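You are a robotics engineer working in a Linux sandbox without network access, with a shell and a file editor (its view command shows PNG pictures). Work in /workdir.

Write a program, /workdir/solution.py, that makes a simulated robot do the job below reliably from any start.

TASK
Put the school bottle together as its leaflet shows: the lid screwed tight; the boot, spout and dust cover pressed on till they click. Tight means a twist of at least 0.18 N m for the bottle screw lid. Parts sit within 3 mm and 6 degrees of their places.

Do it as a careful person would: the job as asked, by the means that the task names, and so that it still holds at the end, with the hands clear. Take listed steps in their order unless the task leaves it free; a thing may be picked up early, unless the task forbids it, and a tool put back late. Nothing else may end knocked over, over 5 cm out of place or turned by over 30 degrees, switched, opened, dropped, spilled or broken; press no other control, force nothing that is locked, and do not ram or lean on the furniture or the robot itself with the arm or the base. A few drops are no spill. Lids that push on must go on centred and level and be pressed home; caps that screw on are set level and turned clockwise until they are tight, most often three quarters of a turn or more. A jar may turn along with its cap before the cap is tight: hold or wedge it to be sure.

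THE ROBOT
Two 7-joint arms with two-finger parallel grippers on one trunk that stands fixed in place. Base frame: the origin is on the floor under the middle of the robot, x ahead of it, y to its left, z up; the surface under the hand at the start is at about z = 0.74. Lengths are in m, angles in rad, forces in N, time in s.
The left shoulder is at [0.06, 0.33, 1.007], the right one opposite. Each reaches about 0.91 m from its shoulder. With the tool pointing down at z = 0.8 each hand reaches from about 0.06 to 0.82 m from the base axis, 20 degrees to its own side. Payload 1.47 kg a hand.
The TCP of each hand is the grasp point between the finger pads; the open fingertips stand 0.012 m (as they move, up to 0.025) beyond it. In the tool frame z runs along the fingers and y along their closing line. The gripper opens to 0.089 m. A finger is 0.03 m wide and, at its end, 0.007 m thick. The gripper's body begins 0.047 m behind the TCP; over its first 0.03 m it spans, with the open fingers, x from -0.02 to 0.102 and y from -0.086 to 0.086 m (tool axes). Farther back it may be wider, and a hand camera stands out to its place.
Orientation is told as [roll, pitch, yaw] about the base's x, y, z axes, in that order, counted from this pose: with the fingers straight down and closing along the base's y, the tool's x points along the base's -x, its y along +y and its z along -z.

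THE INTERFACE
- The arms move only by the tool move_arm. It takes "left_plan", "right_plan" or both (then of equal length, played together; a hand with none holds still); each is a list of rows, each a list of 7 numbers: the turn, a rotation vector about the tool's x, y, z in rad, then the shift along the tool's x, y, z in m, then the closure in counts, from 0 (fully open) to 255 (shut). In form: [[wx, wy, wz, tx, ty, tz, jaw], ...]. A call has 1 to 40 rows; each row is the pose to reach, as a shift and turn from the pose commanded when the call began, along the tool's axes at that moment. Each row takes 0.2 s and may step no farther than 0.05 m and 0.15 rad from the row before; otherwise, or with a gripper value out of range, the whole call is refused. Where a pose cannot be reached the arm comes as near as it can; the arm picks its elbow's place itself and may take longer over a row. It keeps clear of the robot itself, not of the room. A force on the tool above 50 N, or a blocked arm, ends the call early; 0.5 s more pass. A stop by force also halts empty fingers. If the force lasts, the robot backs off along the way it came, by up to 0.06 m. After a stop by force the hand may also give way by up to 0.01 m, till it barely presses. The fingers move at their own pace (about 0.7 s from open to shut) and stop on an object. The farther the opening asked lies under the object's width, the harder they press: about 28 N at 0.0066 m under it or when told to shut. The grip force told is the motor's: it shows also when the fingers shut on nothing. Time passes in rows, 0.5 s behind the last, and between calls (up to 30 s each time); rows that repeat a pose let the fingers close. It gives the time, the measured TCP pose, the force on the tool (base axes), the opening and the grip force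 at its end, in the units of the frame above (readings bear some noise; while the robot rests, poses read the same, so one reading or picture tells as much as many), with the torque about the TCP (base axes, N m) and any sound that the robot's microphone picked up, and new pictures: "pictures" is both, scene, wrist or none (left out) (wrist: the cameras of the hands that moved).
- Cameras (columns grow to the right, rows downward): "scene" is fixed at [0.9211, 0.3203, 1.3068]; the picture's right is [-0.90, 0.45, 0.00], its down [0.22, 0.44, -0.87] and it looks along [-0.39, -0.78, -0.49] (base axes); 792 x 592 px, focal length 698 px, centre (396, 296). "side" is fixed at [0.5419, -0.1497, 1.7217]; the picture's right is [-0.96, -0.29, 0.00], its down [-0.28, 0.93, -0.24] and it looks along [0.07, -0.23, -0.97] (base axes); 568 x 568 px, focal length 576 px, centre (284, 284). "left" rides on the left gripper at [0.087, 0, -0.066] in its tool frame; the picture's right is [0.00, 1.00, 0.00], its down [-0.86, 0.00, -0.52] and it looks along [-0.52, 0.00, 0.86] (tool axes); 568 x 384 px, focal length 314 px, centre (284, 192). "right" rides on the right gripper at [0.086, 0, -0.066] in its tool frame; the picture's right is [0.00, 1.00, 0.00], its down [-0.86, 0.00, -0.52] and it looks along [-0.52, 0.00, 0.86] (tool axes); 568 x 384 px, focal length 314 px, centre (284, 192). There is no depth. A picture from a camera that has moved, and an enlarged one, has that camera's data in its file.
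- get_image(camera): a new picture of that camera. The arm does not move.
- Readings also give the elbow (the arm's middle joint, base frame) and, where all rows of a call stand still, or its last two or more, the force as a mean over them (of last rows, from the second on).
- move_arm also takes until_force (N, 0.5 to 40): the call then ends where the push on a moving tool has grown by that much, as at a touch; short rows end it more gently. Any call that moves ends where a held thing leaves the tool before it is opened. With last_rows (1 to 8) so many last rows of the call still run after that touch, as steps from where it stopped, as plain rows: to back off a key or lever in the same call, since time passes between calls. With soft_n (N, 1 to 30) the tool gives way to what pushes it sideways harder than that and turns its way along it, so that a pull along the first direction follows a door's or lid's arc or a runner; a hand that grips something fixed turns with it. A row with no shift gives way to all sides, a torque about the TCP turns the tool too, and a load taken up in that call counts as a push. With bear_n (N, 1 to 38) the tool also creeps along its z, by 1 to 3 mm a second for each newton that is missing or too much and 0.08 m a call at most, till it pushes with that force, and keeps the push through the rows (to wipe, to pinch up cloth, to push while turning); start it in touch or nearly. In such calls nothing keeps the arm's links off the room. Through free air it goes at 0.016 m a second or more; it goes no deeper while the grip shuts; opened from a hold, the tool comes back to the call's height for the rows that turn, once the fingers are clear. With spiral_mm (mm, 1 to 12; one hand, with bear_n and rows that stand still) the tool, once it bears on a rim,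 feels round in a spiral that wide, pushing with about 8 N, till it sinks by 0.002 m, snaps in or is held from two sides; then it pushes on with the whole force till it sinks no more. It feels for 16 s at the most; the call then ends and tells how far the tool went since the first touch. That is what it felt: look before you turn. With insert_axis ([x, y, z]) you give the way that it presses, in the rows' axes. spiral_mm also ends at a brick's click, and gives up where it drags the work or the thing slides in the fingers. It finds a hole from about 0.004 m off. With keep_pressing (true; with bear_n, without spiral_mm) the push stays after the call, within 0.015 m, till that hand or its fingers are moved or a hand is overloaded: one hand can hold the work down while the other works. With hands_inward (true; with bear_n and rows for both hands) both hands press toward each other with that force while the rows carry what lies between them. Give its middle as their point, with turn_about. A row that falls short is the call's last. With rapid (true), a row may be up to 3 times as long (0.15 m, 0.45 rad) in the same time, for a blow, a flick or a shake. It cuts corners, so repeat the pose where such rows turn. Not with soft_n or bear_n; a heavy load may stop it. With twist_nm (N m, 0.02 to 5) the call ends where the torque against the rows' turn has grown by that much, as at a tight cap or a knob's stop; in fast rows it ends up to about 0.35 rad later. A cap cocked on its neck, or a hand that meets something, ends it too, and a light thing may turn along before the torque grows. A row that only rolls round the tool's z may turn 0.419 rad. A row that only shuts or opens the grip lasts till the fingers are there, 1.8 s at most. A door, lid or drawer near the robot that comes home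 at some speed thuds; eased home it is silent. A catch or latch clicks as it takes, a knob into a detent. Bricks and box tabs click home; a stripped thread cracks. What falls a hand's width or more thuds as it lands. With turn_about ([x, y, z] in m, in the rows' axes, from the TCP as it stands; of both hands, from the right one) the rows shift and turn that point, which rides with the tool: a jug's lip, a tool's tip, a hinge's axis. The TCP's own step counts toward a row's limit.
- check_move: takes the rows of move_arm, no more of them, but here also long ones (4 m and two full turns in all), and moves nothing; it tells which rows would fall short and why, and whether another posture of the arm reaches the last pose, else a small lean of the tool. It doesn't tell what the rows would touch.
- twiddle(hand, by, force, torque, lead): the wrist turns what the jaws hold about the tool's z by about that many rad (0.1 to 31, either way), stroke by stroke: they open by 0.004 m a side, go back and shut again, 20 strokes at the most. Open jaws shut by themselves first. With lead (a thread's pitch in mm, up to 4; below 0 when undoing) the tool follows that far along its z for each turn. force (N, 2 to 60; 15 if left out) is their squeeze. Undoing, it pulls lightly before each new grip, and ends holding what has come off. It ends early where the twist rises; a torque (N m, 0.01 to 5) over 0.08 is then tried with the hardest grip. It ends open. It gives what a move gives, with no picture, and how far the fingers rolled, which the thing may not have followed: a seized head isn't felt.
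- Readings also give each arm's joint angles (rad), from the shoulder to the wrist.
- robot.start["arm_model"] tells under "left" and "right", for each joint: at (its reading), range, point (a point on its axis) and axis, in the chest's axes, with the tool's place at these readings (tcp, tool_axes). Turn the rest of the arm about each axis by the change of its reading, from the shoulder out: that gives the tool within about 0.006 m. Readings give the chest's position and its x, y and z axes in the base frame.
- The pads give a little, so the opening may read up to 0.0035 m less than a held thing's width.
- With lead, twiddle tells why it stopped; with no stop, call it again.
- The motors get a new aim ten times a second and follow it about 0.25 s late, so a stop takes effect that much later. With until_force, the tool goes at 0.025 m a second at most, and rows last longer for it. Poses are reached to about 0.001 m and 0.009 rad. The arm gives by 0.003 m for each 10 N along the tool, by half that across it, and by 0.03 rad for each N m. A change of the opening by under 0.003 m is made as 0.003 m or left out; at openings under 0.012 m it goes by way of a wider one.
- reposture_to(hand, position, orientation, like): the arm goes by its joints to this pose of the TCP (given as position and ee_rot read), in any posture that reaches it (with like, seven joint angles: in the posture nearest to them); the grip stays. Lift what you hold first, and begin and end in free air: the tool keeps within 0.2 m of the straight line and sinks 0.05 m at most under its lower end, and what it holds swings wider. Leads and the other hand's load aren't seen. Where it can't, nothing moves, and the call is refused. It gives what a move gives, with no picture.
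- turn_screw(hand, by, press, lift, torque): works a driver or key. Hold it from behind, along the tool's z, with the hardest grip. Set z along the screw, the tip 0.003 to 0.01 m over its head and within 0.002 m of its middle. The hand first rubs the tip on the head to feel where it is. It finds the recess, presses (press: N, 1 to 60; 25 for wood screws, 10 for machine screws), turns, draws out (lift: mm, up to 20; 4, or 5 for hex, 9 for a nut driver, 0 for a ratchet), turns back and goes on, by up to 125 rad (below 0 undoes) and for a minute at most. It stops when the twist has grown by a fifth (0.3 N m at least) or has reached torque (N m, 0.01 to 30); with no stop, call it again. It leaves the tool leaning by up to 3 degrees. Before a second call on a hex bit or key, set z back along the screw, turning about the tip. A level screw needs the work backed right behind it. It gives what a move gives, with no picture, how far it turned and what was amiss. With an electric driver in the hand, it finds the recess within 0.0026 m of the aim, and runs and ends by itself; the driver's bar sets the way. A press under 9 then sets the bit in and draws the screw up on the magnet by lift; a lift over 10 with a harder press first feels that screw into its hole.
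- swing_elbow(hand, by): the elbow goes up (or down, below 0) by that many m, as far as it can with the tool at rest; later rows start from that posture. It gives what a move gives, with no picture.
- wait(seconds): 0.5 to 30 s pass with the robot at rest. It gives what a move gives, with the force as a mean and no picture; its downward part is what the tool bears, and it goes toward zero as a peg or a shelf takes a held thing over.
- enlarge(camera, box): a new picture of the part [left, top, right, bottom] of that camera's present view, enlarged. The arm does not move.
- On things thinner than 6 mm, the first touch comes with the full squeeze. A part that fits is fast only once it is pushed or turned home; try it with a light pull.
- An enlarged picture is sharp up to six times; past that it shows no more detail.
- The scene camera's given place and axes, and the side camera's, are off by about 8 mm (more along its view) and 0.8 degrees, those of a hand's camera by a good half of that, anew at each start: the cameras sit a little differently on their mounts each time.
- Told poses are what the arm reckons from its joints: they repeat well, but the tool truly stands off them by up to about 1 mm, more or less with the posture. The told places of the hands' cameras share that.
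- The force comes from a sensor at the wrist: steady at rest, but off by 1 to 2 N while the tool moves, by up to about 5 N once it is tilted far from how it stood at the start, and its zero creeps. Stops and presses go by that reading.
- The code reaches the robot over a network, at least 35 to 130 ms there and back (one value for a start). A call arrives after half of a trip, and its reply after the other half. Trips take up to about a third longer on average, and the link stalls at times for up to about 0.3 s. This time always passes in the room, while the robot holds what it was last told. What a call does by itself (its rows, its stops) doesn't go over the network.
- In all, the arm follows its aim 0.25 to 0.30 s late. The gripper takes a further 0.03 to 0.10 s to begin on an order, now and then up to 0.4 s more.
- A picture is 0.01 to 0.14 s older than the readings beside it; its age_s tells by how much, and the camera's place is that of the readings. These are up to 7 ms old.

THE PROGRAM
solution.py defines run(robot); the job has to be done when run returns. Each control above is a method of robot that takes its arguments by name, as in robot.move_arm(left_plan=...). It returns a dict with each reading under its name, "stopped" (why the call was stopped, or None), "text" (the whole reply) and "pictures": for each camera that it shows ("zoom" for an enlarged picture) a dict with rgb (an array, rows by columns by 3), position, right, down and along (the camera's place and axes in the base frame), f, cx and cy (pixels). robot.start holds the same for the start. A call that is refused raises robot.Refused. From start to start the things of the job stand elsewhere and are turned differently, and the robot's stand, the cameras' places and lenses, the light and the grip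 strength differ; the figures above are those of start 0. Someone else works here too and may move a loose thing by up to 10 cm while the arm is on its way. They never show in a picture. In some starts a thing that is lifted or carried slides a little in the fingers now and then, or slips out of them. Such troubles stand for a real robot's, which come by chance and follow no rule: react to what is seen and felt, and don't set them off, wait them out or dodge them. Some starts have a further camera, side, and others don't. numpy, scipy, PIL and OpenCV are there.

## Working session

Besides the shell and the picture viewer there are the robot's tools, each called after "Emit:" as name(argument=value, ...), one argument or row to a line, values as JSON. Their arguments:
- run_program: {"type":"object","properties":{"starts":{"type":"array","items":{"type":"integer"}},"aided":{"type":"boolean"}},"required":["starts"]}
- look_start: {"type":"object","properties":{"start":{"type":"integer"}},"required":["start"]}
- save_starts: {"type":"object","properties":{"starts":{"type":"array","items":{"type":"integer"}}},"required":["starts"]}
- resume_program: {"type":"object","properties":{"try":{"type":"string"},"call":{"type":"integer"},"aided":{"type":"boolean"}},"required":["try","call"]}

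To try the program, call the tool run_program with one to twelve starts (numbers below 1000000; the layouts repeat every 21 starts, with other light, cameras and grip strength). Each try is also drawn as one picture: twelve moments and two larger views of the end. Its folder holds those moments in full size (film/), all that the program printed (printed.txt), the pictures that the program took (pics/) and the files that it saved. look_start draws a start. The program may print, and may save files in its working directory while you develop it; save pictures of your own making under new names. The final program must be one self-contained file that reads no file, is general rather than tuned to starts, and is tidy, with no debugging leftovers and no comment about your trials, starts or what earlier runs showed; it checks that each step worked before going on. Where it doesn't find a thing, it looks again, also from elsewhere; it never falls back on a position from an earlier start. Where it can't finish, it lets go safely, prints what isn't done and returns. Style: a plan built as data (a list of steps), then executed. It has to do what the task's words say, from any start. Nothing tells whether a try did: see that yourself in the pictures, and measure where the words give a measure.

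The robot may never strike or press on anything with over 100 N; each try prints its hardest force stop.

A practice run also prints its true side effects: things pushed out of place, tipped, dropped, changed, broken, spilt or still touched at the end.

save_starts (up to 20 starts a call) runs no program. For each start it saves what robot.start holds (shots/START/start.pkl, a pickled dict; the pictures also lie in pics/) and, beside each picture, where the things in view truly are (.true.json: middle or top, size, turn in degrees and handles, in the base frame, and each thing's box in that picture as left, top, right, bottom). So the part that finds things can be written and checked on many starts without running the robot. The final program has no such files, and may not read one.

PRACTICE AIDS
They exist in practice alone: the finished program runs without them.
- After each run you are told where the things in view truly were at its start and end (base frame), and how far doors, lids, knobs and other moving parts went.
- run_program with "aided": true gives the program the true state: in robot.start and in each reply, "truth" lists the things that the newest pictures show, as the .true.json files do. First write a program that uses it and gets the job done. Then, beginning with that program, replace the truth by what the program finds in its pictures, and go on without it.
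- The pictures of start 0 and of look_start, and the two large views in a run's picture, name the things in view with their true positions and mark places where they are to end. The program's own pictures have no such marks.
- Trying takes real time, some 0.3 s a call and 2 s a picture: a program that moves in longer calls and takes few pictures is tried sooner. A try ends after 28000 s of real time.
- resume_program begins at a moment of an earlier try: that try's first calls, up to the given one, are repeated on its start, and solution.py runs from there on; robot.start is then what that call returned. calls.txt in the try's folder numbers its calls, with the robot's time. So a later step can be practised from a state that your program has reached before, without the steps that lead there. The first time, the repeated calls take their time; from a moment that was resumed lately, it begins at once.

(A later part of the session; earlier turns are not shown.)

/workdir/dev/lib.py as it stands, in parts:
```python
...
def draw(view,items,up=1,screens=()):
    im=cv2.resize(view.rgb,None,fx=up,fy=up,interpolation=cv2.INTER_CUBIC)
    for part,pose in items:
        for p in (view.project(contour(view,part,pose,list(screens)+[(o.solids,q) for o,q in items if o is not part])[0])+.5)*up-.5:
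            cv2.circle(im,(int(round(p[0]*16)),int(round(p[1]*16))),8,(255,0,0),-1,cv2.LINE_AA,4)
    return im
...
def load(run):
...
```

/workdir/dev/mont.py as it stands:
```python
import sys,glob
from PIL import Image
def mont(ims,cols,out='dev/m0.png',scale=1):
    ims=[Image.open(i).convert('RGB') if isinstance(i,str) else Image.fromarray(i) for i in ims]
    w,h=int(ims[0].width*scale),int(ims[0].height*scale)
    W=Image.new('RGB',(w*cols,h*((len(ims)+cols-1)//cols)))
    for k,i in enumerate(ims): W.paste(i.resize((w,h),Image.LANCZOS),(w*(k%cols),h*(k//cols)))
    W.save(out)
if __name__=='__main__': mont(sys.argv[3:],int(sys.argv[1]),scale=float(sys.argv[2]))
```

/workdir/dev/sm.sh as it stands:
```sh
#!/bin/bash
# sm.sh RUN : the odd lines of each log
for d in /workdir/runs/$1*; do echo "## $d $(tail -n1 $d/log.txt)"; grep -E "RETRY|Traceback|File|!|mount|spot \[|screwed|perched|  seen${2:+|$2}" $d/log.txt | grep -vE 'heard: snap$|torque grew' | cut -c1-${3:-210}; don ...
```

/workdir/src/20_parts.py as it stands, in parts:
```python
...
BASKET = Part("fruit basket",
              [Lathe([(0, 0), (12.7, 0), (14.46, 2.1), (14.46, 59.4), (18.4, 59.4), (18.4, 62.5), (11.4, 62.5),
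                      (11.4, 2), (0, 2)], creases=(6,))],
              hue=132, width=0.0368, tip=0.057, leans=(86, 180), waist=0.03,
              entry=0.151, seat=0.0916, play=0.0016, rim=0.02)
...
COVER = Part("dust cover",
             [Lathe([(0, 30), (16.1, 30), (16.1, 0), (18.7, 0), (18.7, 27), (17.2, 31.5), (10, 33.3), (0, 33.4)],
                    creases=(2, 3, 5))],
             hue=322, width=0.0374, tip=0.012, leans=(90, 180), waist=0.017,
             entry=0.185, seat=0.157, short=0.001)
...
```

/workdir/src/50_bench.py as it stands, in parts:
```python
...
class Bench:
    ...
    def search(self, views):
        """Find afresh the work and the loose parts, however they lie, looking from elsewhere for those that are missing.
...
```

Emit:
run_program(
  starts=[5,7,8,9,10,40],
  aided=true,
)

```text
start 5: the program ran to its end; ended at 790 s after 475 calls; force stops 0; side effects: none; picture: runs/032_start5/film.png
truly, at the start (base frame, m): bottle boot middle [0.619, -0.41, 0.755], turned -120.0 degrees; grip band middle [0.687, -0.478, 0.751], turned -34.0 degrees; carry loop middle [0.441, -0.411, 0.744], turned -95.0 degrees; fruit basket insert middle [0.711, -0.332, 0.771], turned -63.0 degrees; school bottle middle [0.696, -0.173, 0.813], turned -152.0 degrees; bottle screw lid middle [0.515, -0.493, 0.755], turned -108.0 degrees; drinking spout middle [0.791, -0.259, 0.752], turned -121.0 degrees; dust cover middle [0.538, -0.3, 0.757], turned -123.0 degrees; green felt marker middle [0.302, -0.588, 0.748], turned -41.0 degrees; pink felt marker middle [0.338, -0.624, 0.748], turned -48.0 degrees; red felt marker middle [0.383, -0.668, 0.748], turned -43.0 degrees; blue felt marker middle [0.419, -0.705, 0.748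], turned -49.0 degrees; school bottle leaflet middle [0.74, -0.648, 0.873], turned -132.0 degrees; purple marker cap middle [0.194, -0.648, 0.759], turned -45.0 degrees
truly, at the end (base frame, m): bottle boot middle [0.608, -0.209, 0.755], turned -45.0 degrees; grip band middle [0.608, -0.209, 0.825], turned -10.0 degrees; carry loop middle [0.6, -0.216, 0.873], turned -137.0 degrees; fruit basket insert middle [0.608, -0.208, 0.862], turned -48.0 degrees; school bottle middle [0.608, -0.209, 0.818], turned -149.0 degrees; bottle screw lid middle [0.608, -0.209, 0.895], turned 15.0 degrees; drinking spout middle [0.608, -0.209, 0.914], turned -117.0 degrees; dust cover middle [0.608, -0.209, 0.914], turned -114.0 degrees; green felt marker middle [0.302, -0.588, 0.748], turned -41.0 degrees; packed supply bin middle [0.673, 0.43, 0.906], turned -51.0 degrees; pink felt marker middle [0.338, -0.624, 0.748], turned -48.0 degrees; red felt marker middle [0.383, -0.668, 0.748], turned -43.0 degrees; backpack middle [0.632, 0.379, 0.796], turned 135.0 degrees
press the bottle into the boot: what was held has slipped out
done

start 7: the program ran to its end; ended at 763 s after 475 calls; force stops 0; side effects: none; picture: runs/032_start7/film.png
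truly, at the start (base frame, m): bottle boot middle [0.665, -0.422, 0.755], turned -137.0 degrees; grip band middle [0.683, -0.56, 0.751], turned -8.0 degrees; carry loop middle [0.461, -0.488, 0.744], turned -95.0 degrees; fruit basket insert middle [0.74, -0.461, 0.771], turned -46.0 degrees; school bottle middle [0.841, -0.266, 0.813], turned -165.0 degrees; bottle screw lid middle [0.563, -0.435, 0.755], turned -148.0 degrees; drinking spout middle [0.548, -0.264, 0.752], turned -99.0 degrees; dust cover middle [0.61, -0.3, 0.757], turned -116.0 degrees; green felt marker middle [0.302, -0.588, 0.748], turned -41.0 degrees; pink felt marker middle [0.338, -0.624, 0.748], turned -48.0 degrees; red felt marker middle [0.383, -0.668, 0.748], turned -43.0 degrees; blue felt marker middle [0.419, -0.705, 0.748], turned -49.0 degrees; yellow marker cap middle [0.238, -0.691, 0.759], turned -45.0 degrees; purple marker cap middle [0.194, -0.648, 0.759], turned -45.0 degrees; pink marker cap middle [0.198, -0.731, 0.759], turned -45.0 degrees; red marker cap middle [0.154, -0.687, 0.759], turned -45.0 degrees
truly, at the end (base frame, m): bottle boot middle [0.64, -0.179, 0.755], turned -114.0 degrees; grip band middle [0.641, -0.179, 0.825], turned 25.0 degrees; carry loop middle [0.633, -0.188, 0.873], turned -130.0 degrees; fruit basket insert middle [0.64, -0.178, 0.862], turned -22.0 degrees; school bottle middle [0.64, -0.179, 0.817], turned -154.0 degrees; bottle screw lid middle [0.64, -0.179, 0.895], turned -46.0 degrees; drinking spout middle [0.64, -0.179, 0.914], turned -103.0 degrees; dust cover middle [0.64, -0.179, 0.914], turned -107.0 degrees; green felt marker middle [0.302, -0.588, 0.748], turned -41.0 degrees; pink felt marker middle [0.338, -0.624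, 0.748], turned -48.0 degrees; red felt marker middle [0.383, -0.668, 0.748], turned -43.0 degrees; backpack middle [0.632, 0.379, 0.796], turned 135.0 degrees
done

start 8: the program ran to its end; ended at 708 s after 455 calls; force stops 0; side effects: none; picture: runs/032_start8/film.png
truly, at the start (base frame, m): bottle boot middle [0.626, -0.382, 0.755], turned -126.0 degrees; grip band middle [0.625, -0.564, 0.751], turned -64.0 degrees; carry loop middle [0.43, -0.38, 0.744], turned -137.0 degrees; fruit basket insert middle [0.777, -0.405, 0.771], turned -72.0 degrees; school bottle middle [0.764, -0.208, 0.813], turned -154.0 degrees; bottle screw lid middle [0.667, -0.461, 0.755], turned -125.0 degrees; drinking spout middle [0.781, -0.289, 0.752], turned -113.0 degrees; dust cover middle [0.71, -0.325, 0.757], turned -122.0 degrees; green felt marker middle [0.302, -0.588, 0.748], turned -41.0 degrees; pink felt marker middle [0.338, -0.624, 0.748], turned -48.0 degrees; red felt marker middle [0.383, -0.668, 0.748], turned -43.0 degrees; blue felt marker middle [0.419, -0.705, 0.748], turned -49.0 degrees; yellow marker cap middle [0.238, -0.691, 0.759], turned -45.0 degrees; purple marker cap middle [0.194, -0.648, 0.759], turned -45.0 degrees
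truly, at the end (base frame, m): bottle boot middle [0.569, -0.313, 0.755], turned -120.0 degrees; grip band middle [0.569, -0.313, 0.825], turned -38.0 degrees; carry loop middle [0.56, -0.321, 0.873], turned -137.0 degrees; fruit basket insert middle [0.569, -0.312, 0.862], turned -65.0 degrees; school bottle middle [0.569, -0.313, 0.818], turned -164.0 degrees; bottle screw lid middle [0.569, -0.313, 0.895], turned -102.0 degrees; drinking spout middle [0.569, -0.313, 0.914], turned -106.0 degrees; dust cover middle [0.569, -0.313, 0.914], turned -123.0 degrees; marker box middle [0.643, 0.388, 0.923], turned -51.0 degrees; pencil pouch middle [0.683, 0.435, 0.937], turned -51.0 degrees; green felt marker middle [0.302, -0.588, 0.748], turned -41.0 degrees; packed supply bin middle [0.673, 0.43, 0.906], turned -51.0 degrees; pink felt marker middle [0.338, -0.624, 0.748], turned -48.0 degrees; red felt marker middle [0.383, -0.668, 0.748], turned -43.0 degrees; backpack middle [0.632, 0.379, 0.796], turned 135.0 degrees
done

start 9: the program ran to its end; ended at 1425 s after 808 calls; force stops 0; side effects: none; picture: runs/032_start9/film.png
truly, at the start (base frame, m): bottle boot middle [0.662, -0.44, 0.755], turned -125.0 degrees; grip band middle [0.606, -0.56, 0.751], turned -53.0 degrees; carry loop middle [0.541, -0.381, 0.744], turned -136.0 degrees; fruit basket insert middle [0.778, -0.398, 0.771], turned -71.0 degrees; school bottle middle [0.81, -0.205, 0.813], turned -152.0 degrees; bottle screw lid middle [0.513, -0.481, 0.755], turned -125.0 degrees; drinking spout middle [0.59, -0.258, 0.752], turned -106.0 degrees; dust cover middle [0.631, -0.303, 0.757], turned -148.0 degrees; green felt marker middle [0.302, -0.588, 0.748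], turned -41.0 degrees; pink felt marker middle [0.338, -0.624, 0.748], turned -48.0 degrees; purple marker cap middle [0.194, -0.648, 0.759], turned -45.0 degrees; red felt marker middle [0.383, -0.668, 0.748], turned -43.0 degrees; yellow marker cap middle [0.238, -0.691, 0.759], turned -45.0 degrees; red marker cap middle [0.154, -0.687, 0.759], turned -45.0 degrees; blue felt marker middle [0.419, -0.705, 0.748], turned -49.0 degrees; pink marker cap middle [0.198, -0.731, 0.759], turned -45.0 degrees
truly, at the end (base frame, m): bottle boot middle [0.409, -0.398, 0.755], turned -123.0 degrees; grip band middle [0.408, -0.398, 0.825], turned -41.0 degrees; carry loop middle [0.397, -0.402, 0.873], turned -163.0 degrees; fruit basket insert middle [0.408, -0.399, 0.862], turned -28.0 degrees; school bottle middle [0.409, -0.398, 0.817], turned -170.0 degrees; bottle screw lid middle [0.409, -0.398, 0.895], turned -94.0 degrees; drinking spout middle [0.409, -0.398, 0.914], turned -123.0 degrees; dust cover middle [0.409, -0.398, 0.914], turned -164.0 degrees; green felt marker middle [0.302, -0.588, 0.748], turned -41.0 degrees; packed supply bin middle [0.673, 0.43, 0.906], turned -51.0 degrees; pink felt marker middle [0.338, -0.624, 0.748], turned -48.0 degrees; red felt marker middle [0.383, -0.668, 0.748], turned -43.0 degrees; backpack middle [0.632, 0.379, 0.796], turned 135.0 degrees
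stand the boot on the clear spot: the boot is not where it was
set the bottle in the boot: what was held has slipped out
slide the grip band down the bottle: what was held has slipped out
lay the carry loop round the neck: the carry loop is not where it was
hang the fruit basket in the mouth: the fruit basket is not between the fingers
hang the fruit basket in the mouth: what was held has slipped out
done

start 10: the program ran to its end; ended at 903 s after 537 calls; force stops 0; side effects: none; picture: runs/032_start10/film.png
truly, at the start (base frame, m): bottle boot middle [0.662, -0.361, 0.755], turned -124.0 degrees; grip band middle [0.633, -0.599, 0.751], turned -69.0 degrees; carry loop middle [0.515, -0.474, 0.744], turned -111.0 degrees; fruit basket insert middle [0.803, -0.316, 0.771], turned -30.0 degrees; school bottle middle [0.68, -0.173, 0.813], turned -109.0 degrees; bottle screw lid middle [0.582, -0.405, 0.755], turned -150.0 degrees; drinking spout middle [0.748, -0.245, 0.752], turned -132.0 degrees; dust cover middle [0.545, -0.309, 0.757], turned -98.0 degrees; green felt marker middle [0.302, -0.588, 0.748], turned -41.0 degrees; pink felt marker middle [0.338, -0.624, 0.748], turned -48.0 degrees; red felt marker middle [0.383, -0.668, 0.748], turned -43.0 degrees; blue felt marker middle [0.419, -0.705, 0.748], turned -49.0 degrees; yellow marker cap middle [0.238, -0.691, 0.759], turned -45.0 degrees; purple marker cap middle [0.194, -0.648, 0.759], turned -45.0 degrees
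truly, at the end (base frame, m): bottle boot middle [0.414, -0.407, 0.755], turned -132.0 degrees; grip band middle [0.414, -0.407, 0.825], turned -59.0 degrees; carry loop middle [0.403, -0.412, 0.873], turned -156.0 degrees; fruit basket insert middle [0.414, -0.408, 0.862], turned -51.0 degrees; school bottle middle [0.414, -0.407, 0.817], turned -133.0 degrees; bottle screw lid middle [0.414, -0.407, 0.895], turned 5.0 degrees; drinking spout middle [0.414, -0.407, 0.914], turned -151.0 degrees; dust cover middle [0.414, -0.407, 0.914], turned -96.0 degrees; green felt marker middle [0.302, -0.588, 0.748], turned -41.0 degrees; packed supply bin middle [0.673, 0.43, 0.906], turned -51.0 degrees; pink felt marker middle [0.338, -0.624, 0.748], turned -48.0 degrees; red felt marker middle [0.383, -0.668, 0.748], turned -43.0 degrees; backpack middle [0.632, 0.379, 0.796], turned 135.0 degrees
set the bottle in the boot: what was held has slipped out
done

start 40: the program ran to its end; ended at 693 s after 429 calls; force stops 0; side effects: none; picture: runs/032_start40/film.png
truly, at the start (base frame, m): bottle boot middle [0.655, -0.43, 0.755], turned -163.0 degrees; grip band middle [0.579, -0.575, 0.751], turned -56.0 degrees; carry loop middle [0.439, -0.394, 0.744], turned -119.0 degrees; fruit basket insert middle [0.694, -0.32, 0.771], turned -39.0 degrees; school bottle middle [0.801, -0.331, 0.813], turned -113.0 degrees; bottle screw lid middle [0.563, -0.462, 0.755], turned -146.0 degrees; drinking spout middle [0.627, -0.216, 0.752], turned -132.0 degrees; dust cover middle [0.508, -0.321, 0.757], turned -131.0 degrees; green felt marker middle [0.302, -0.588, 0.748], turned -41.0 degrees; pink felt marker middle [0.338, -0.624, 0.748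], turned -48.0 degrees; red felt marker middle [0.383, -0.668, 0.748], turned -43.0 degrees; purple marker cap middle [0.194, -0.648, 0.759], turned -45.0 degrees; yellow marker cap middle [0.238, -0.691, 0.759], turned -45.0 degrees; blue felt marker middle [0.419, -0.705, 0.748], turned -49.0 degrees
truly, at the end (base frame, m): bottle boot middle [0.36, -0.426, 0.755], turned -173.0 degrees; grip band middle [0.361, -0.426, 0.825], turned -56.0 degrees; carry loop middle [0.348, -0.428, 0.873], turned -175.0 degrees; fruit basket insert middle [0.361, -0.427, 0.862], turned -60.0 degrees; school bottle middle [0.36, -0.426, 0.818], turned -115.0 degrees; bottle screw lid middle [0.36, -0.426, 0.895], turned -50.0 degrees; drinking spout middle [0.36, -0.426, 0.914], turned -172.0 degrees; dust cover middle [0.36, -0.426, 0.914], turned -151.0 degrees; green felt marker middle [0.302, -0.588, 0.748], turned -41.0 degrees; packed supply bin middle [0.673, 0.43, 0.906], turned -51.0 degrees; pink felt marker middle [0.338, -0.624, 0.748], turned -48.0 degrees; red felt marker middle [0.383, -0.668, 0.748], turned -43.0 degrees; backpack middle [0.632, 0.379, 0.796], turned 135.0 degrees
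done
```

```bash
cd /workdir; dev/sm.sh 032 'lies|turn [a-z]|untw' | grep -vE "mount|spot \["
```

```text
## /workdir/runs/032_start10 cpu 161
 73/18     ! stopped in row 5 (right hand): the held thing left the tool; the commanded pose is now the measured one [-0.57 0.27 0.74 1.83 -0.20 1.12 -1.85]
 74/18  RETRY what was held has slipped out
109/27  perched bottle [0.00 0.00 0.00 0.00 0.00 0.00 0.00 0.00 0.00 0.00 0.00 0.00 0.00 0.00 0.00] T[692 -327 726] tilt 92
124/33    lies 90/-57:0.65 89/118:0.19 90/-32:0.08 90/146:0.08 90/-86:0.10 0/-133:0.07 89/90:0.06 90/-113:0.07
124/33  turn bottle 90.00 11.46 [5.3 0.0 0.2 0.0] 2.17 [4.3 0.0 -1.2 0.0] 1.56 [0.0 0.0 10.6]
162/43    lies 0/-149:0.89 89/-91:0.13 90/-36:0.13 89/142:0.10 90/25:0.11 89/88:0.12 89/120:0.09 90/-58:0.09
205/54     ! heard: snap [-0.98 -0.42 0.72 2.51 0.34 0.98 1.70]
208/54     ! stopped in row 2 (right hand): the held thing left the tool; the commanded pose is now the measured one [-0.98 -0.41 0.73 2.49 0.33 0.99 1.72]
408/96  screwed 12.62 True
463/109    ! heard: snap [-2.05 0.86 2.07 2.38 -0.75 1.34 0.07]
524/122    ! heard: snap [-1.98 0.94 2.06 2.36 -0.81 1.42 -0.27]
537/124 untwisted [-1.01 -0.64 0.60 2.14 0.34 1.54 2.63]
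## /workdir/runs/032_start40 cpu 85
103/25     ! heard: snap [-2.32 0.93 2.15 2.59 -0.78 1.28 -0.07]
106/25     ! stopped in row 6 (right hand): the held thing left the tool; the commanded pose is now the measured one [-2.32 0.93 2.15 2.58 -0.78 1.29 -0.06]
300/67  screwed 12.65 True
357/80     ! heard: snap [-2.24 1.02 2.19 2.51 -0.78 1.44 0.35]
415/93     ! heard: snap [-2.22 1.04 2.19 2.50 -0.78 1.46 0.33]
429/95  untwisted [-1.06 -0.66 0.63 2.14 0.37 1.56 2.60]
## /workdir/runs/032_start5 cpu 117
104/25     ! heard: snap [-0.78 0.96 1.45 1.66 -0.97 1.43 -1.49]
108/25     ! stopped in row 3 (right hand): the held thing left the tool; the commanded pose is now the measured one [-0.78 0.94 1.46 1.65 -0.94 1.44 -1.50]
109/25  RETRY what was held has slipped out
348/73  screwed 12.64 True
404/86     ! heard: snap [-0.77 0.94 1.50 1.60 -0.94 1.50 -1.94]
459/99     ! heard: snap [-0.76 0.81 1.40 1.62 -0.81 1.41 -1.33]
475/101    ! right hand out of reach, approached as far as the arm can: row 1 (row 1: joint 1, 7 at its end (1 is at the shoulder); short by 0.003 m and 0.017 rad) [-3.1 0.5 3.0 2.2 -0.1 1.5 3.1]
## /workdir/runs/032_start7 cpu 88
106/25     ! heard: snap [-0.45 0.70 0.97 1.52 -0.60 1.24 0.73]
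172/37    seen carry loop 0.36
341/67  screwed 12.61 True
404/80     ! heard: snap [-0.39 0.61 0.88 1.47 -0.48 1.28 0.51]
406/80     ! heard: pop [-0.38 0.62 0.88 1.47 -0.48 1.28 0.51]
407/80     ! heard: snap [-0.39 0.61 0.88 1.48 -0.48 1.27 0.51]
461/93     ! heard: snap [-0.42 0.64 0.94 1.45 -0.52 1.31 -0.07]
## /workdir/runs/032_start8 cpu 87
103/25     ! heard: snap [-1.16 0.90 1.55 1.90 -0.93 1.35 -1.88]
106/25     ! stopped in row 6 (right hand): the held thing left the tool; the commanded pose is now the measured one [-1.16 0.89 1.55 1.90 -0.92 1.35 -1.88]
324/67  screwed 12.61 True
383/80     ! heard: snap [-1.01 0.33 1.16 1.90 -0.33 1.12 -0.19]
441/93     ! heard: snap [-0.98 0.28 1.11 1.91 -0.28 1.12 -0.16]
## /workdir/runs/032_start9 cpu 315
 31/8   RETRY the boot is not where it was
 35/8   untwisted [-1.08 -0.66 0.64 2.14 0.38 1.56 2.59]
 65/18    lies 0/0:0.69 179/134:0.57 90/-138:0.24 90/118:0.22 90/-2:0.24 90/-134:0.23 89/102:0.22 89/-59:0.20
115/32     ! stopped in row 1 (right hand): the held thing left the tool; the commanded pose is now the measured one [-0.07 0.96 0.42 0.92 -0.26 1.04 -0.33]
116/32  RETRY what was held has slipped out
152/41  perched bottle [0.00 0.00 0.00 0.00 0.00 0.00 0.00 0.00 0.00 0.00 0.00 0.00 0.00 0.00 0.00] T[813 -202 740] tilt 0
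167/47    lies 0/-39:0.64 90/54:0.13 89/-175:0.09 90/-148:0.08 90/-32:0.12 90/88:0.10 90/120:0.07 89/25:0.08
241/61     ! heard: snap [-0.02 -0.33 -0.17 2.53 -0.07 0.94 0.31]
244/61     ! stopped in row 6 (right hand): the held thing left the tool; the commanded pose is now the measured one [-0.02 -0.34 -0.17 2.53 -0.07 0.93 0.31]
266/67     ! heard: thud stopped in row 4 (right hand): the held thing left the tool; the commanded pose is now the measured one [-0.15 0.11 -0.20 1.95 0.02 1.08 -2.45]
267/67  RETRY what was held has slipped out
287/72  perched grip band [0.00 0.00 0.00 0.00 0.00 0.00 0.00 0.00 0.00 0.00 0.00 0.00 0.00 0.00 0.00 0.00 0.00 0.00 0.00 0.00 0.00 0.00 0.00 0.00 0.00 0.00 0.00 0.00 0.00 0.00 0.00 0.00 0.00 0.00 0.00 0.00 0.0
303/78    lies 0/17:0.87 89/-152:0.16 89/103:0.24 89/-21:0.22 89/-134:0.17 90/115:0.22 90/5:0.19 90/59:0.14
343/88    seen carry loop 0.12
344/89  RETRY the carry loop is not where it was
363/94  perched carry loop [0.00 0.00 0.00 0.00 0.00 0.00 0.00 0.00 0.00 0.00 0.00 0.00 0.00] T[500 -397 740] tilt 0
421/107 RETRY the fruit basket is not between the fingers
441/112 perched fruit basket [0.01 0.02 0.02 0.02 0.00 0.01 0.01 0.03 0.00 0.00 0.00 0.00 0.00 0.00 0.01 0.00 0.04 0.02 0.05 0.06 0.05 0.06 0.06 0.07 0.06 0.06 0.07 0.08 0.08 0.07 0.08 0.08] T[777 -402 740] til
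460/118   lies 0/-35:0.96 179/11:0.31 85/-128:0.20 86/-58:0.24 85/-71:0.20 85/99:0.13 85/-23:0.20 86/66:0.14
479/122    ! heard: thud stopped in row 5 (right hand): the held thing left the tool; the commanded pose is now the measured one [-0.31 0.78 0.45 0.99 -0.42 1.32 -2.41]
480/122 RETRY what was held has slipped out
500/127 perched fruit basket [0.08 0.05 0.08 0.05 0.04 0.02 0.03 0.01 0.02 0.01 0.02 0.02 0.01 0.00 0.01 0.00 0.03 0.03 0.06 0.07 0.08 0.07 0.08 0.08 0.06 0.07 0.09 0.09 0.10 0.09 0.10 0.09] T[713 -420 733] til
515/133   lies 86/-159:0.92 86/-159:0.92 86/9:0.29 86/26:0.37 86/57:0.17 85/-119:0.15 86/-31:0.14 179/15:0.17
515/133 turn fruit basket 86.00 0.0000 [0.36 -0.00 -0.40 0.00] -2.64 [1.51 -0.00 1.10 0.00] -1.60 [0.0 -0.0 16.7]
554/143   lies 0/-121:0.98 179/146:0.35 86/-173:0.23 86/-84:0.19 85/-116:0.15 86/-17:0.15 86/166:0.20 86/114:0.13
672/165 screwed 12.57 True
730/178    ! heard: snap, pop [-0.28 -0.38 0.07 2.48 0.03 1.04 0.98]
731/178    ! heard: snap [-0.28 -0.38 0.07 2.47 0.03 1.05 0.98]
794/191    ! heard: snap [-0.28 -0.38 0.09 2.45 0.03 1.07 1.00]
```

```bash
cd /workdir; grep -nE "^(2[6-9][0-9]|3[0-9][0-9]|4[0-2][0-9])/" runs/032_start9/log.txt | grep -E "loop|basket|RETRY" | grep -v perched | cut -c1-170; echo; grep -hE "inspect" runs/032_*/log.txt | python -c "
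import sys,re,collections
R=collections.defaultdict(list)
for l in sys.stdin:
    m=re.search(r'inspect (.*?) \[.*?\] (\S+) off \[(\S+) (\S+) (\S+)\] (\S+) (\S+) (\S+)',l)
    R[m[1]].append([float(m[i]) for i in range(2,9)])
import numpy as np; np.set_printoptions(precision=2,suppress=True)
for k,v in R.items():
    v=np.array(v); print(k,len(v),'support min %.2f'%v[:,0].min(),'xy max %.1f'%np.hypot(v[:,1],v[:,2]).max(),'z %.1f..%.1f'%(v[:,3].min(),v[:,3].max()),'lean %.1f'%v[:,4].max(),'part min %.2f'%v[:,5].min(),'share min %.2f'%v[:,6].min())
"; grep -hE "locate" runs/032_*/log.txt | python -c "
import sys,re,collections
R=collections.defaultdict(list)
for l in sys.stdin:
    m=re.search(r'locate (.*?) \[.*?\] (?:lean \S+ )?(\S+) (\S+) T',l)
    if m and m[3]!='0': R[m[1]].append([float(m[2]) if m[2]!='None' else 9,float(m[3])])
import numpy as np; np.set_printoptions(precision=2,suppress=True)
for k,v in R.items():
    v=np.sort(np.array(v),0); print(k,len(v),'share',v[:3,0],'support',v[:3,1])
"
```

```text
110:267/67  RETRY what was held has slipped out
113:283/71  search carry loop [547.7 -373.1 740.0] 0.58 T[550 -373 740] tilt 0
114:283/71  search fruit basket [776.9 -394.5 740.0] 0.61 T[778 -398 740] tilt 0
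131:339/87  == lay the carry loop round the neck [-0.09 -0.34 -0.10 2.50 -0.04 0.98 -0.13]
132:339/87  grasp carry loop 0.56 [0.00 0.00 0.00] 0.0039
133:343/88    seen carry loop 0.12
134:344/89  locate carry loop [534.7 -381.5 740.0] 0.24 0.14 T[500 -397 740] tilt 0
135:344/89  RETRY the carry loop is not where it was
137:359/93  search carry loop [498.9 -396.1 740.0] 0.61 T[500 -397 740] tilt 0
138:359/93  search fruit basket [777.0 -394.6 740.0] 0.62 T[778 -398 740] tilt 0
143:363/94  grasp carry loop 0.79 [0.00 0.00 0.00] 0.0780
144:368/96  locate carry loop [499.5 -395.8 740.0] 0.74 0.87 T[500 -397 740] tilt 0
145:373/98  locate carry loop [499.8 -395.9 740.0] 0.80 0.85 T[500 -397 740] tilt 0
146:377/98  closed carry loop 0.0480 27.70 [-0.50 -0.10 0.20] [-0.43 0.30 0.27 2.34 -0.16 0.52 -0.65]
148:384/100 load carry loop 0.77 0.80 T[374 -412 903] tilt 0
150:390/101 lowered carry loop [-0.2 -0.1 21.3] [-0.20 -0.20 0.30] 0.0480
160:405/103 inspect carry loop [407.6 -397.4 740.0] 0.80 off [0.04 1.04 -0.00] 0.0025 0.77 0.65 T[409 -398 869] tilt 0
161:405/103 == hang the fruit basket in the mouth [-0.50 -0.36 0.30 2.50 0.12 0.98 -0.52]
162:405/103 grasp fruit basket 2.60 [0.00 -0.15 0.00] 0.30
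163:412/105 locate fruit basket [775.9 -396.1 740.0] 0.46 0.91 T[778 -398 740] tilt 0
164:417/107 locate fruit basket [776.2 -396.3 740.0] 0.47 0.77 T[778 -398 740] tilt 0
165:421/107 closed fruit basket 0.0253 0.10 [-0.9 0.6 4.2] [-0.30 0.98 0.43 1.06 -0.50 1.05 -2.36]
166:421/107 RETRY the fruit basket is not between the fingers

bottle 12 support min 0.86 xy max 1.0 z 0.0..0.7 lean 0.4 part min 0.79 share min 0.92
grip band 6 support min 0.61 xy max 1.0 z 0.0..0.0 lean 0.0 part min 0.78 share min 0.76
carry loop 6 support min 0.64 xy max 1.1 z -0.0..-0.0 lean 0.0 part min 0.53 share min 0.34
fruit basket 6 support min 0.67 xy max 1.6 z -0.6..-0.0 lean 1.1 part min 0.80 share min 0.75
lid 12 support min 0.55 xy max 0.9 z -0.0..-0.0 lean 0.0 part min 0.81 share min 0.64
spout 12 support min 0.58 xy max 0.9 z 0.0..0.0 lean 0.0 part min 0.98 share min 0.76
dust cover 12 support min 0.63 xy max 0.4 z 0.0..0.8 lean 0.4 part min 0.77 share min 0.70
boot 23 share [0.87 0.9  0.9 ] support [0.3  0.39 0.41]
bottle 18 share [0.89 0.9  0.9 ] support [0.57 0.63 0.64]
assembled bottle 67 share [0.48 0.52 0.54] support [0.53 0.6  0.62]
grip band 14 share [0.83 0.84 0.86] support [0.49 0.59 0.62]
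carry loop 13 share [0.24 0.37 0.51] support [0.14 0.77 0.8 ]
fruit basket 18 share [0.45 0.46 0.47] support [0.51 0.77 0.81]
lid 12 share [0.72 0.83 0.85] support [0.74 0.83 0.84]
spout 12 share [0.57 0.75 0.86] support [0.81 0.89 0.92]
dust cover 12 share [0.76 0.77 0.79] support [0.77 0.81 0.92]
```

```bash
cd /workdir; grep -hE "  either|  load |load " runs/032_*/log.txt | grep -B1 " load " | grep -v '^--' | paste - - | python -c "
import sys,re
import numpy as np
for l in sys.stdin:
    a=re.findall(r'\[([^\]]*)\]',l); v=[np.array(x.split(),float) for x in a[:4]]
    n=re.search(r' load (.*?) (\d\S+) (\S+)',l); s=re.findall(r'\] (\d\.\d+)',l)
    if np.abs(v[2]).max()>2.2 or np.abs(v[3]).max()>2 or float(n[2])<.7: print(l.split()[0],n[1],v[0],v[1],s[0],'|',v[2],v[3],s[1],n[3])
"; for r in runs/032_*; do echo $r $(grep -E "lowered" $r/log.txt | awk '{print $3}' | tr '\n' ' '); done
```

```text
235/62 grip band [ 0.03 -0.01 -0.  ] [-0.22  0.05 -0.  ] 0.67 | [ 0.57  0.06 -0.49] [-0.11  0.52 -0.  ] 0.71 0.99
494/117 dust cover [-0.98  1.46 -0.  ] [-0.21 -0.   -0.  ] 0.55 | [-3.2 -0.9  1.2] [ 4.2 -3.6 -0. ] 0.66 0.87
388/88 dust cover [0.99 1.7  0.  ] [0.23 0.06 0.  ] 0.59 | [-0.25 -0.44  0.71] [ 4.3 -3.7  0. ] 0.69 0.86
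433/94 dust cover [0.47 1.59 0.  ] [-0.49 -0.02 -0.  ] 0.66 | [-0.87 -0.47  1.14] [ 3.2 -1.2  0. ] 0.59 0.81
435/88 dust cover [-0.43  0.37 -0.  ] [-0.08  0.01  0.  ] 0.58 | [-1.94 -0.26  1.09] [-2.94 -1.69  0.01] 0.58 0.80
131/33 grip band [ 0.07 -0.23 -0.  ] [-0.14  0.   -0.  ] 0.64 | [ 0.74 -0.18 -0.62] [-0.09  0.7  -0.  ] 0.73 0.84
412/88 dust cover [1.51 1.05 0.  ] [-0.26 -0.07 -0.  ] 0.62 | [ 0.02 -1.05  1.  ] [ 3.8 -2.8 -0. ] 0.66 0.86
764/186 dust cover [1.83 2.16 0.  ] [0.24 0.01 0.  ] 0.59 | [0.61 1.77 1.14] [ 0.42 -1.13  0.  ] 0.66 0.91
runs/032_start10 bottle grip carry fruit lid spout dust
runs/032_start40 bottle grip carry fruit lid spout dust
runs/032_start5 bottle grip carry fruit lid spout dust
runs/032_start7 bottle grip carry fruit lid spout dust
runs/032_start8 bottle grip carry fruit lid spout dust
runs/032_start9 bottle bottle grip carry fruit lid spout dust
```

```bash
cd /workdir; grep -hE "lowered (dust|fruit|spout)" runs/032_*/log.txt | sort -k3,3 -s | cut -c1-100; cat > dev/t1.py <<'E'
from lib import *
ims=[]
for run,k in (('032_start10',117),('032_start9',186),('032_start40',88)):
    V=load(run); v=V[k]; ims.append(draw(v,[(COVER,v.places[COVER])]))
V=load('032_start9'); ims+=[draw(V[k],[(BASKET,V[k].places[BASKET])]) for k in (106,107)]; ims.append(V[88].rgb)
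mont(ims,3)
E
python dev/t1.py
```

```text
500/118 lowered dust cover [0.1 0.0 4.6] [-0.20 -0.40 0.30] 0.0372
394/89  lowered dust cover [0.4 -0.6 3.1] [0.20 0.40 -0.40] 0.0370
439/95  lowered dust cover [-0.35 0.10 1.38] [0.10 0.10 1.10] 0.0367
441/89  lowered dust cover [-0.11 0.02 1.17] [-0.50 0.30 0.40] 0.0375
418/89  lowered dust cover [0.84 -0.45 1.40] [0.40 0.40 -0.40] 0.0376
770/187 lowered dust cover [0.3 0.1 4.8] [-0.50 0.10 0.30] 0.0376
311/81  lowered fruit basket [-0.26 -0.04 1.60] [-0.20 -1.20 0.50] 0.0360
201/52  lowered fruit basket [0.2 0.1 3.8] [-0.20 -0.10 0.50] 0.0356
242/58  lowered fruit basket [0.2 0.1 3.2] [-0.10 -0.40 0.80] 0.0360
225/52  lowered fruit basket [0.4 0.1 56.0] [-0.60 0.30 0.30] 0.0367
203/52  lowered fruit basket [0.2 -0.5 56.2] [0.00 0.20 0.20] 0.0360
578/150 lowered fruit basket [0.69 -0.14 1.09] [-0.20 0.30 0.60] 0.0356
440/105 lowered spout [-0.3 0.3 6.2] [0.40 -0.50 -0.20] 0.0237
334/76  lowered spout [0.2 0.0 6.7] [0.40 -0.30 -0.40] 0.0231
385/82  lowered spout [0.07 -0.15 1.28] [0.10 0.10 1.00] 0.0236
378/76  lowered spout [-0.1 0.5 5.9] [-0.80 -0.10 0.20] 0.0240
360/76  lowered spout [0.7 0.0 6.6] [0.70 0.50 -0.30] 0.0236
708/174 lowered spout [-0.1 0.3 7.0] [-0.20 -0.30 1.00] 0.0240
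```

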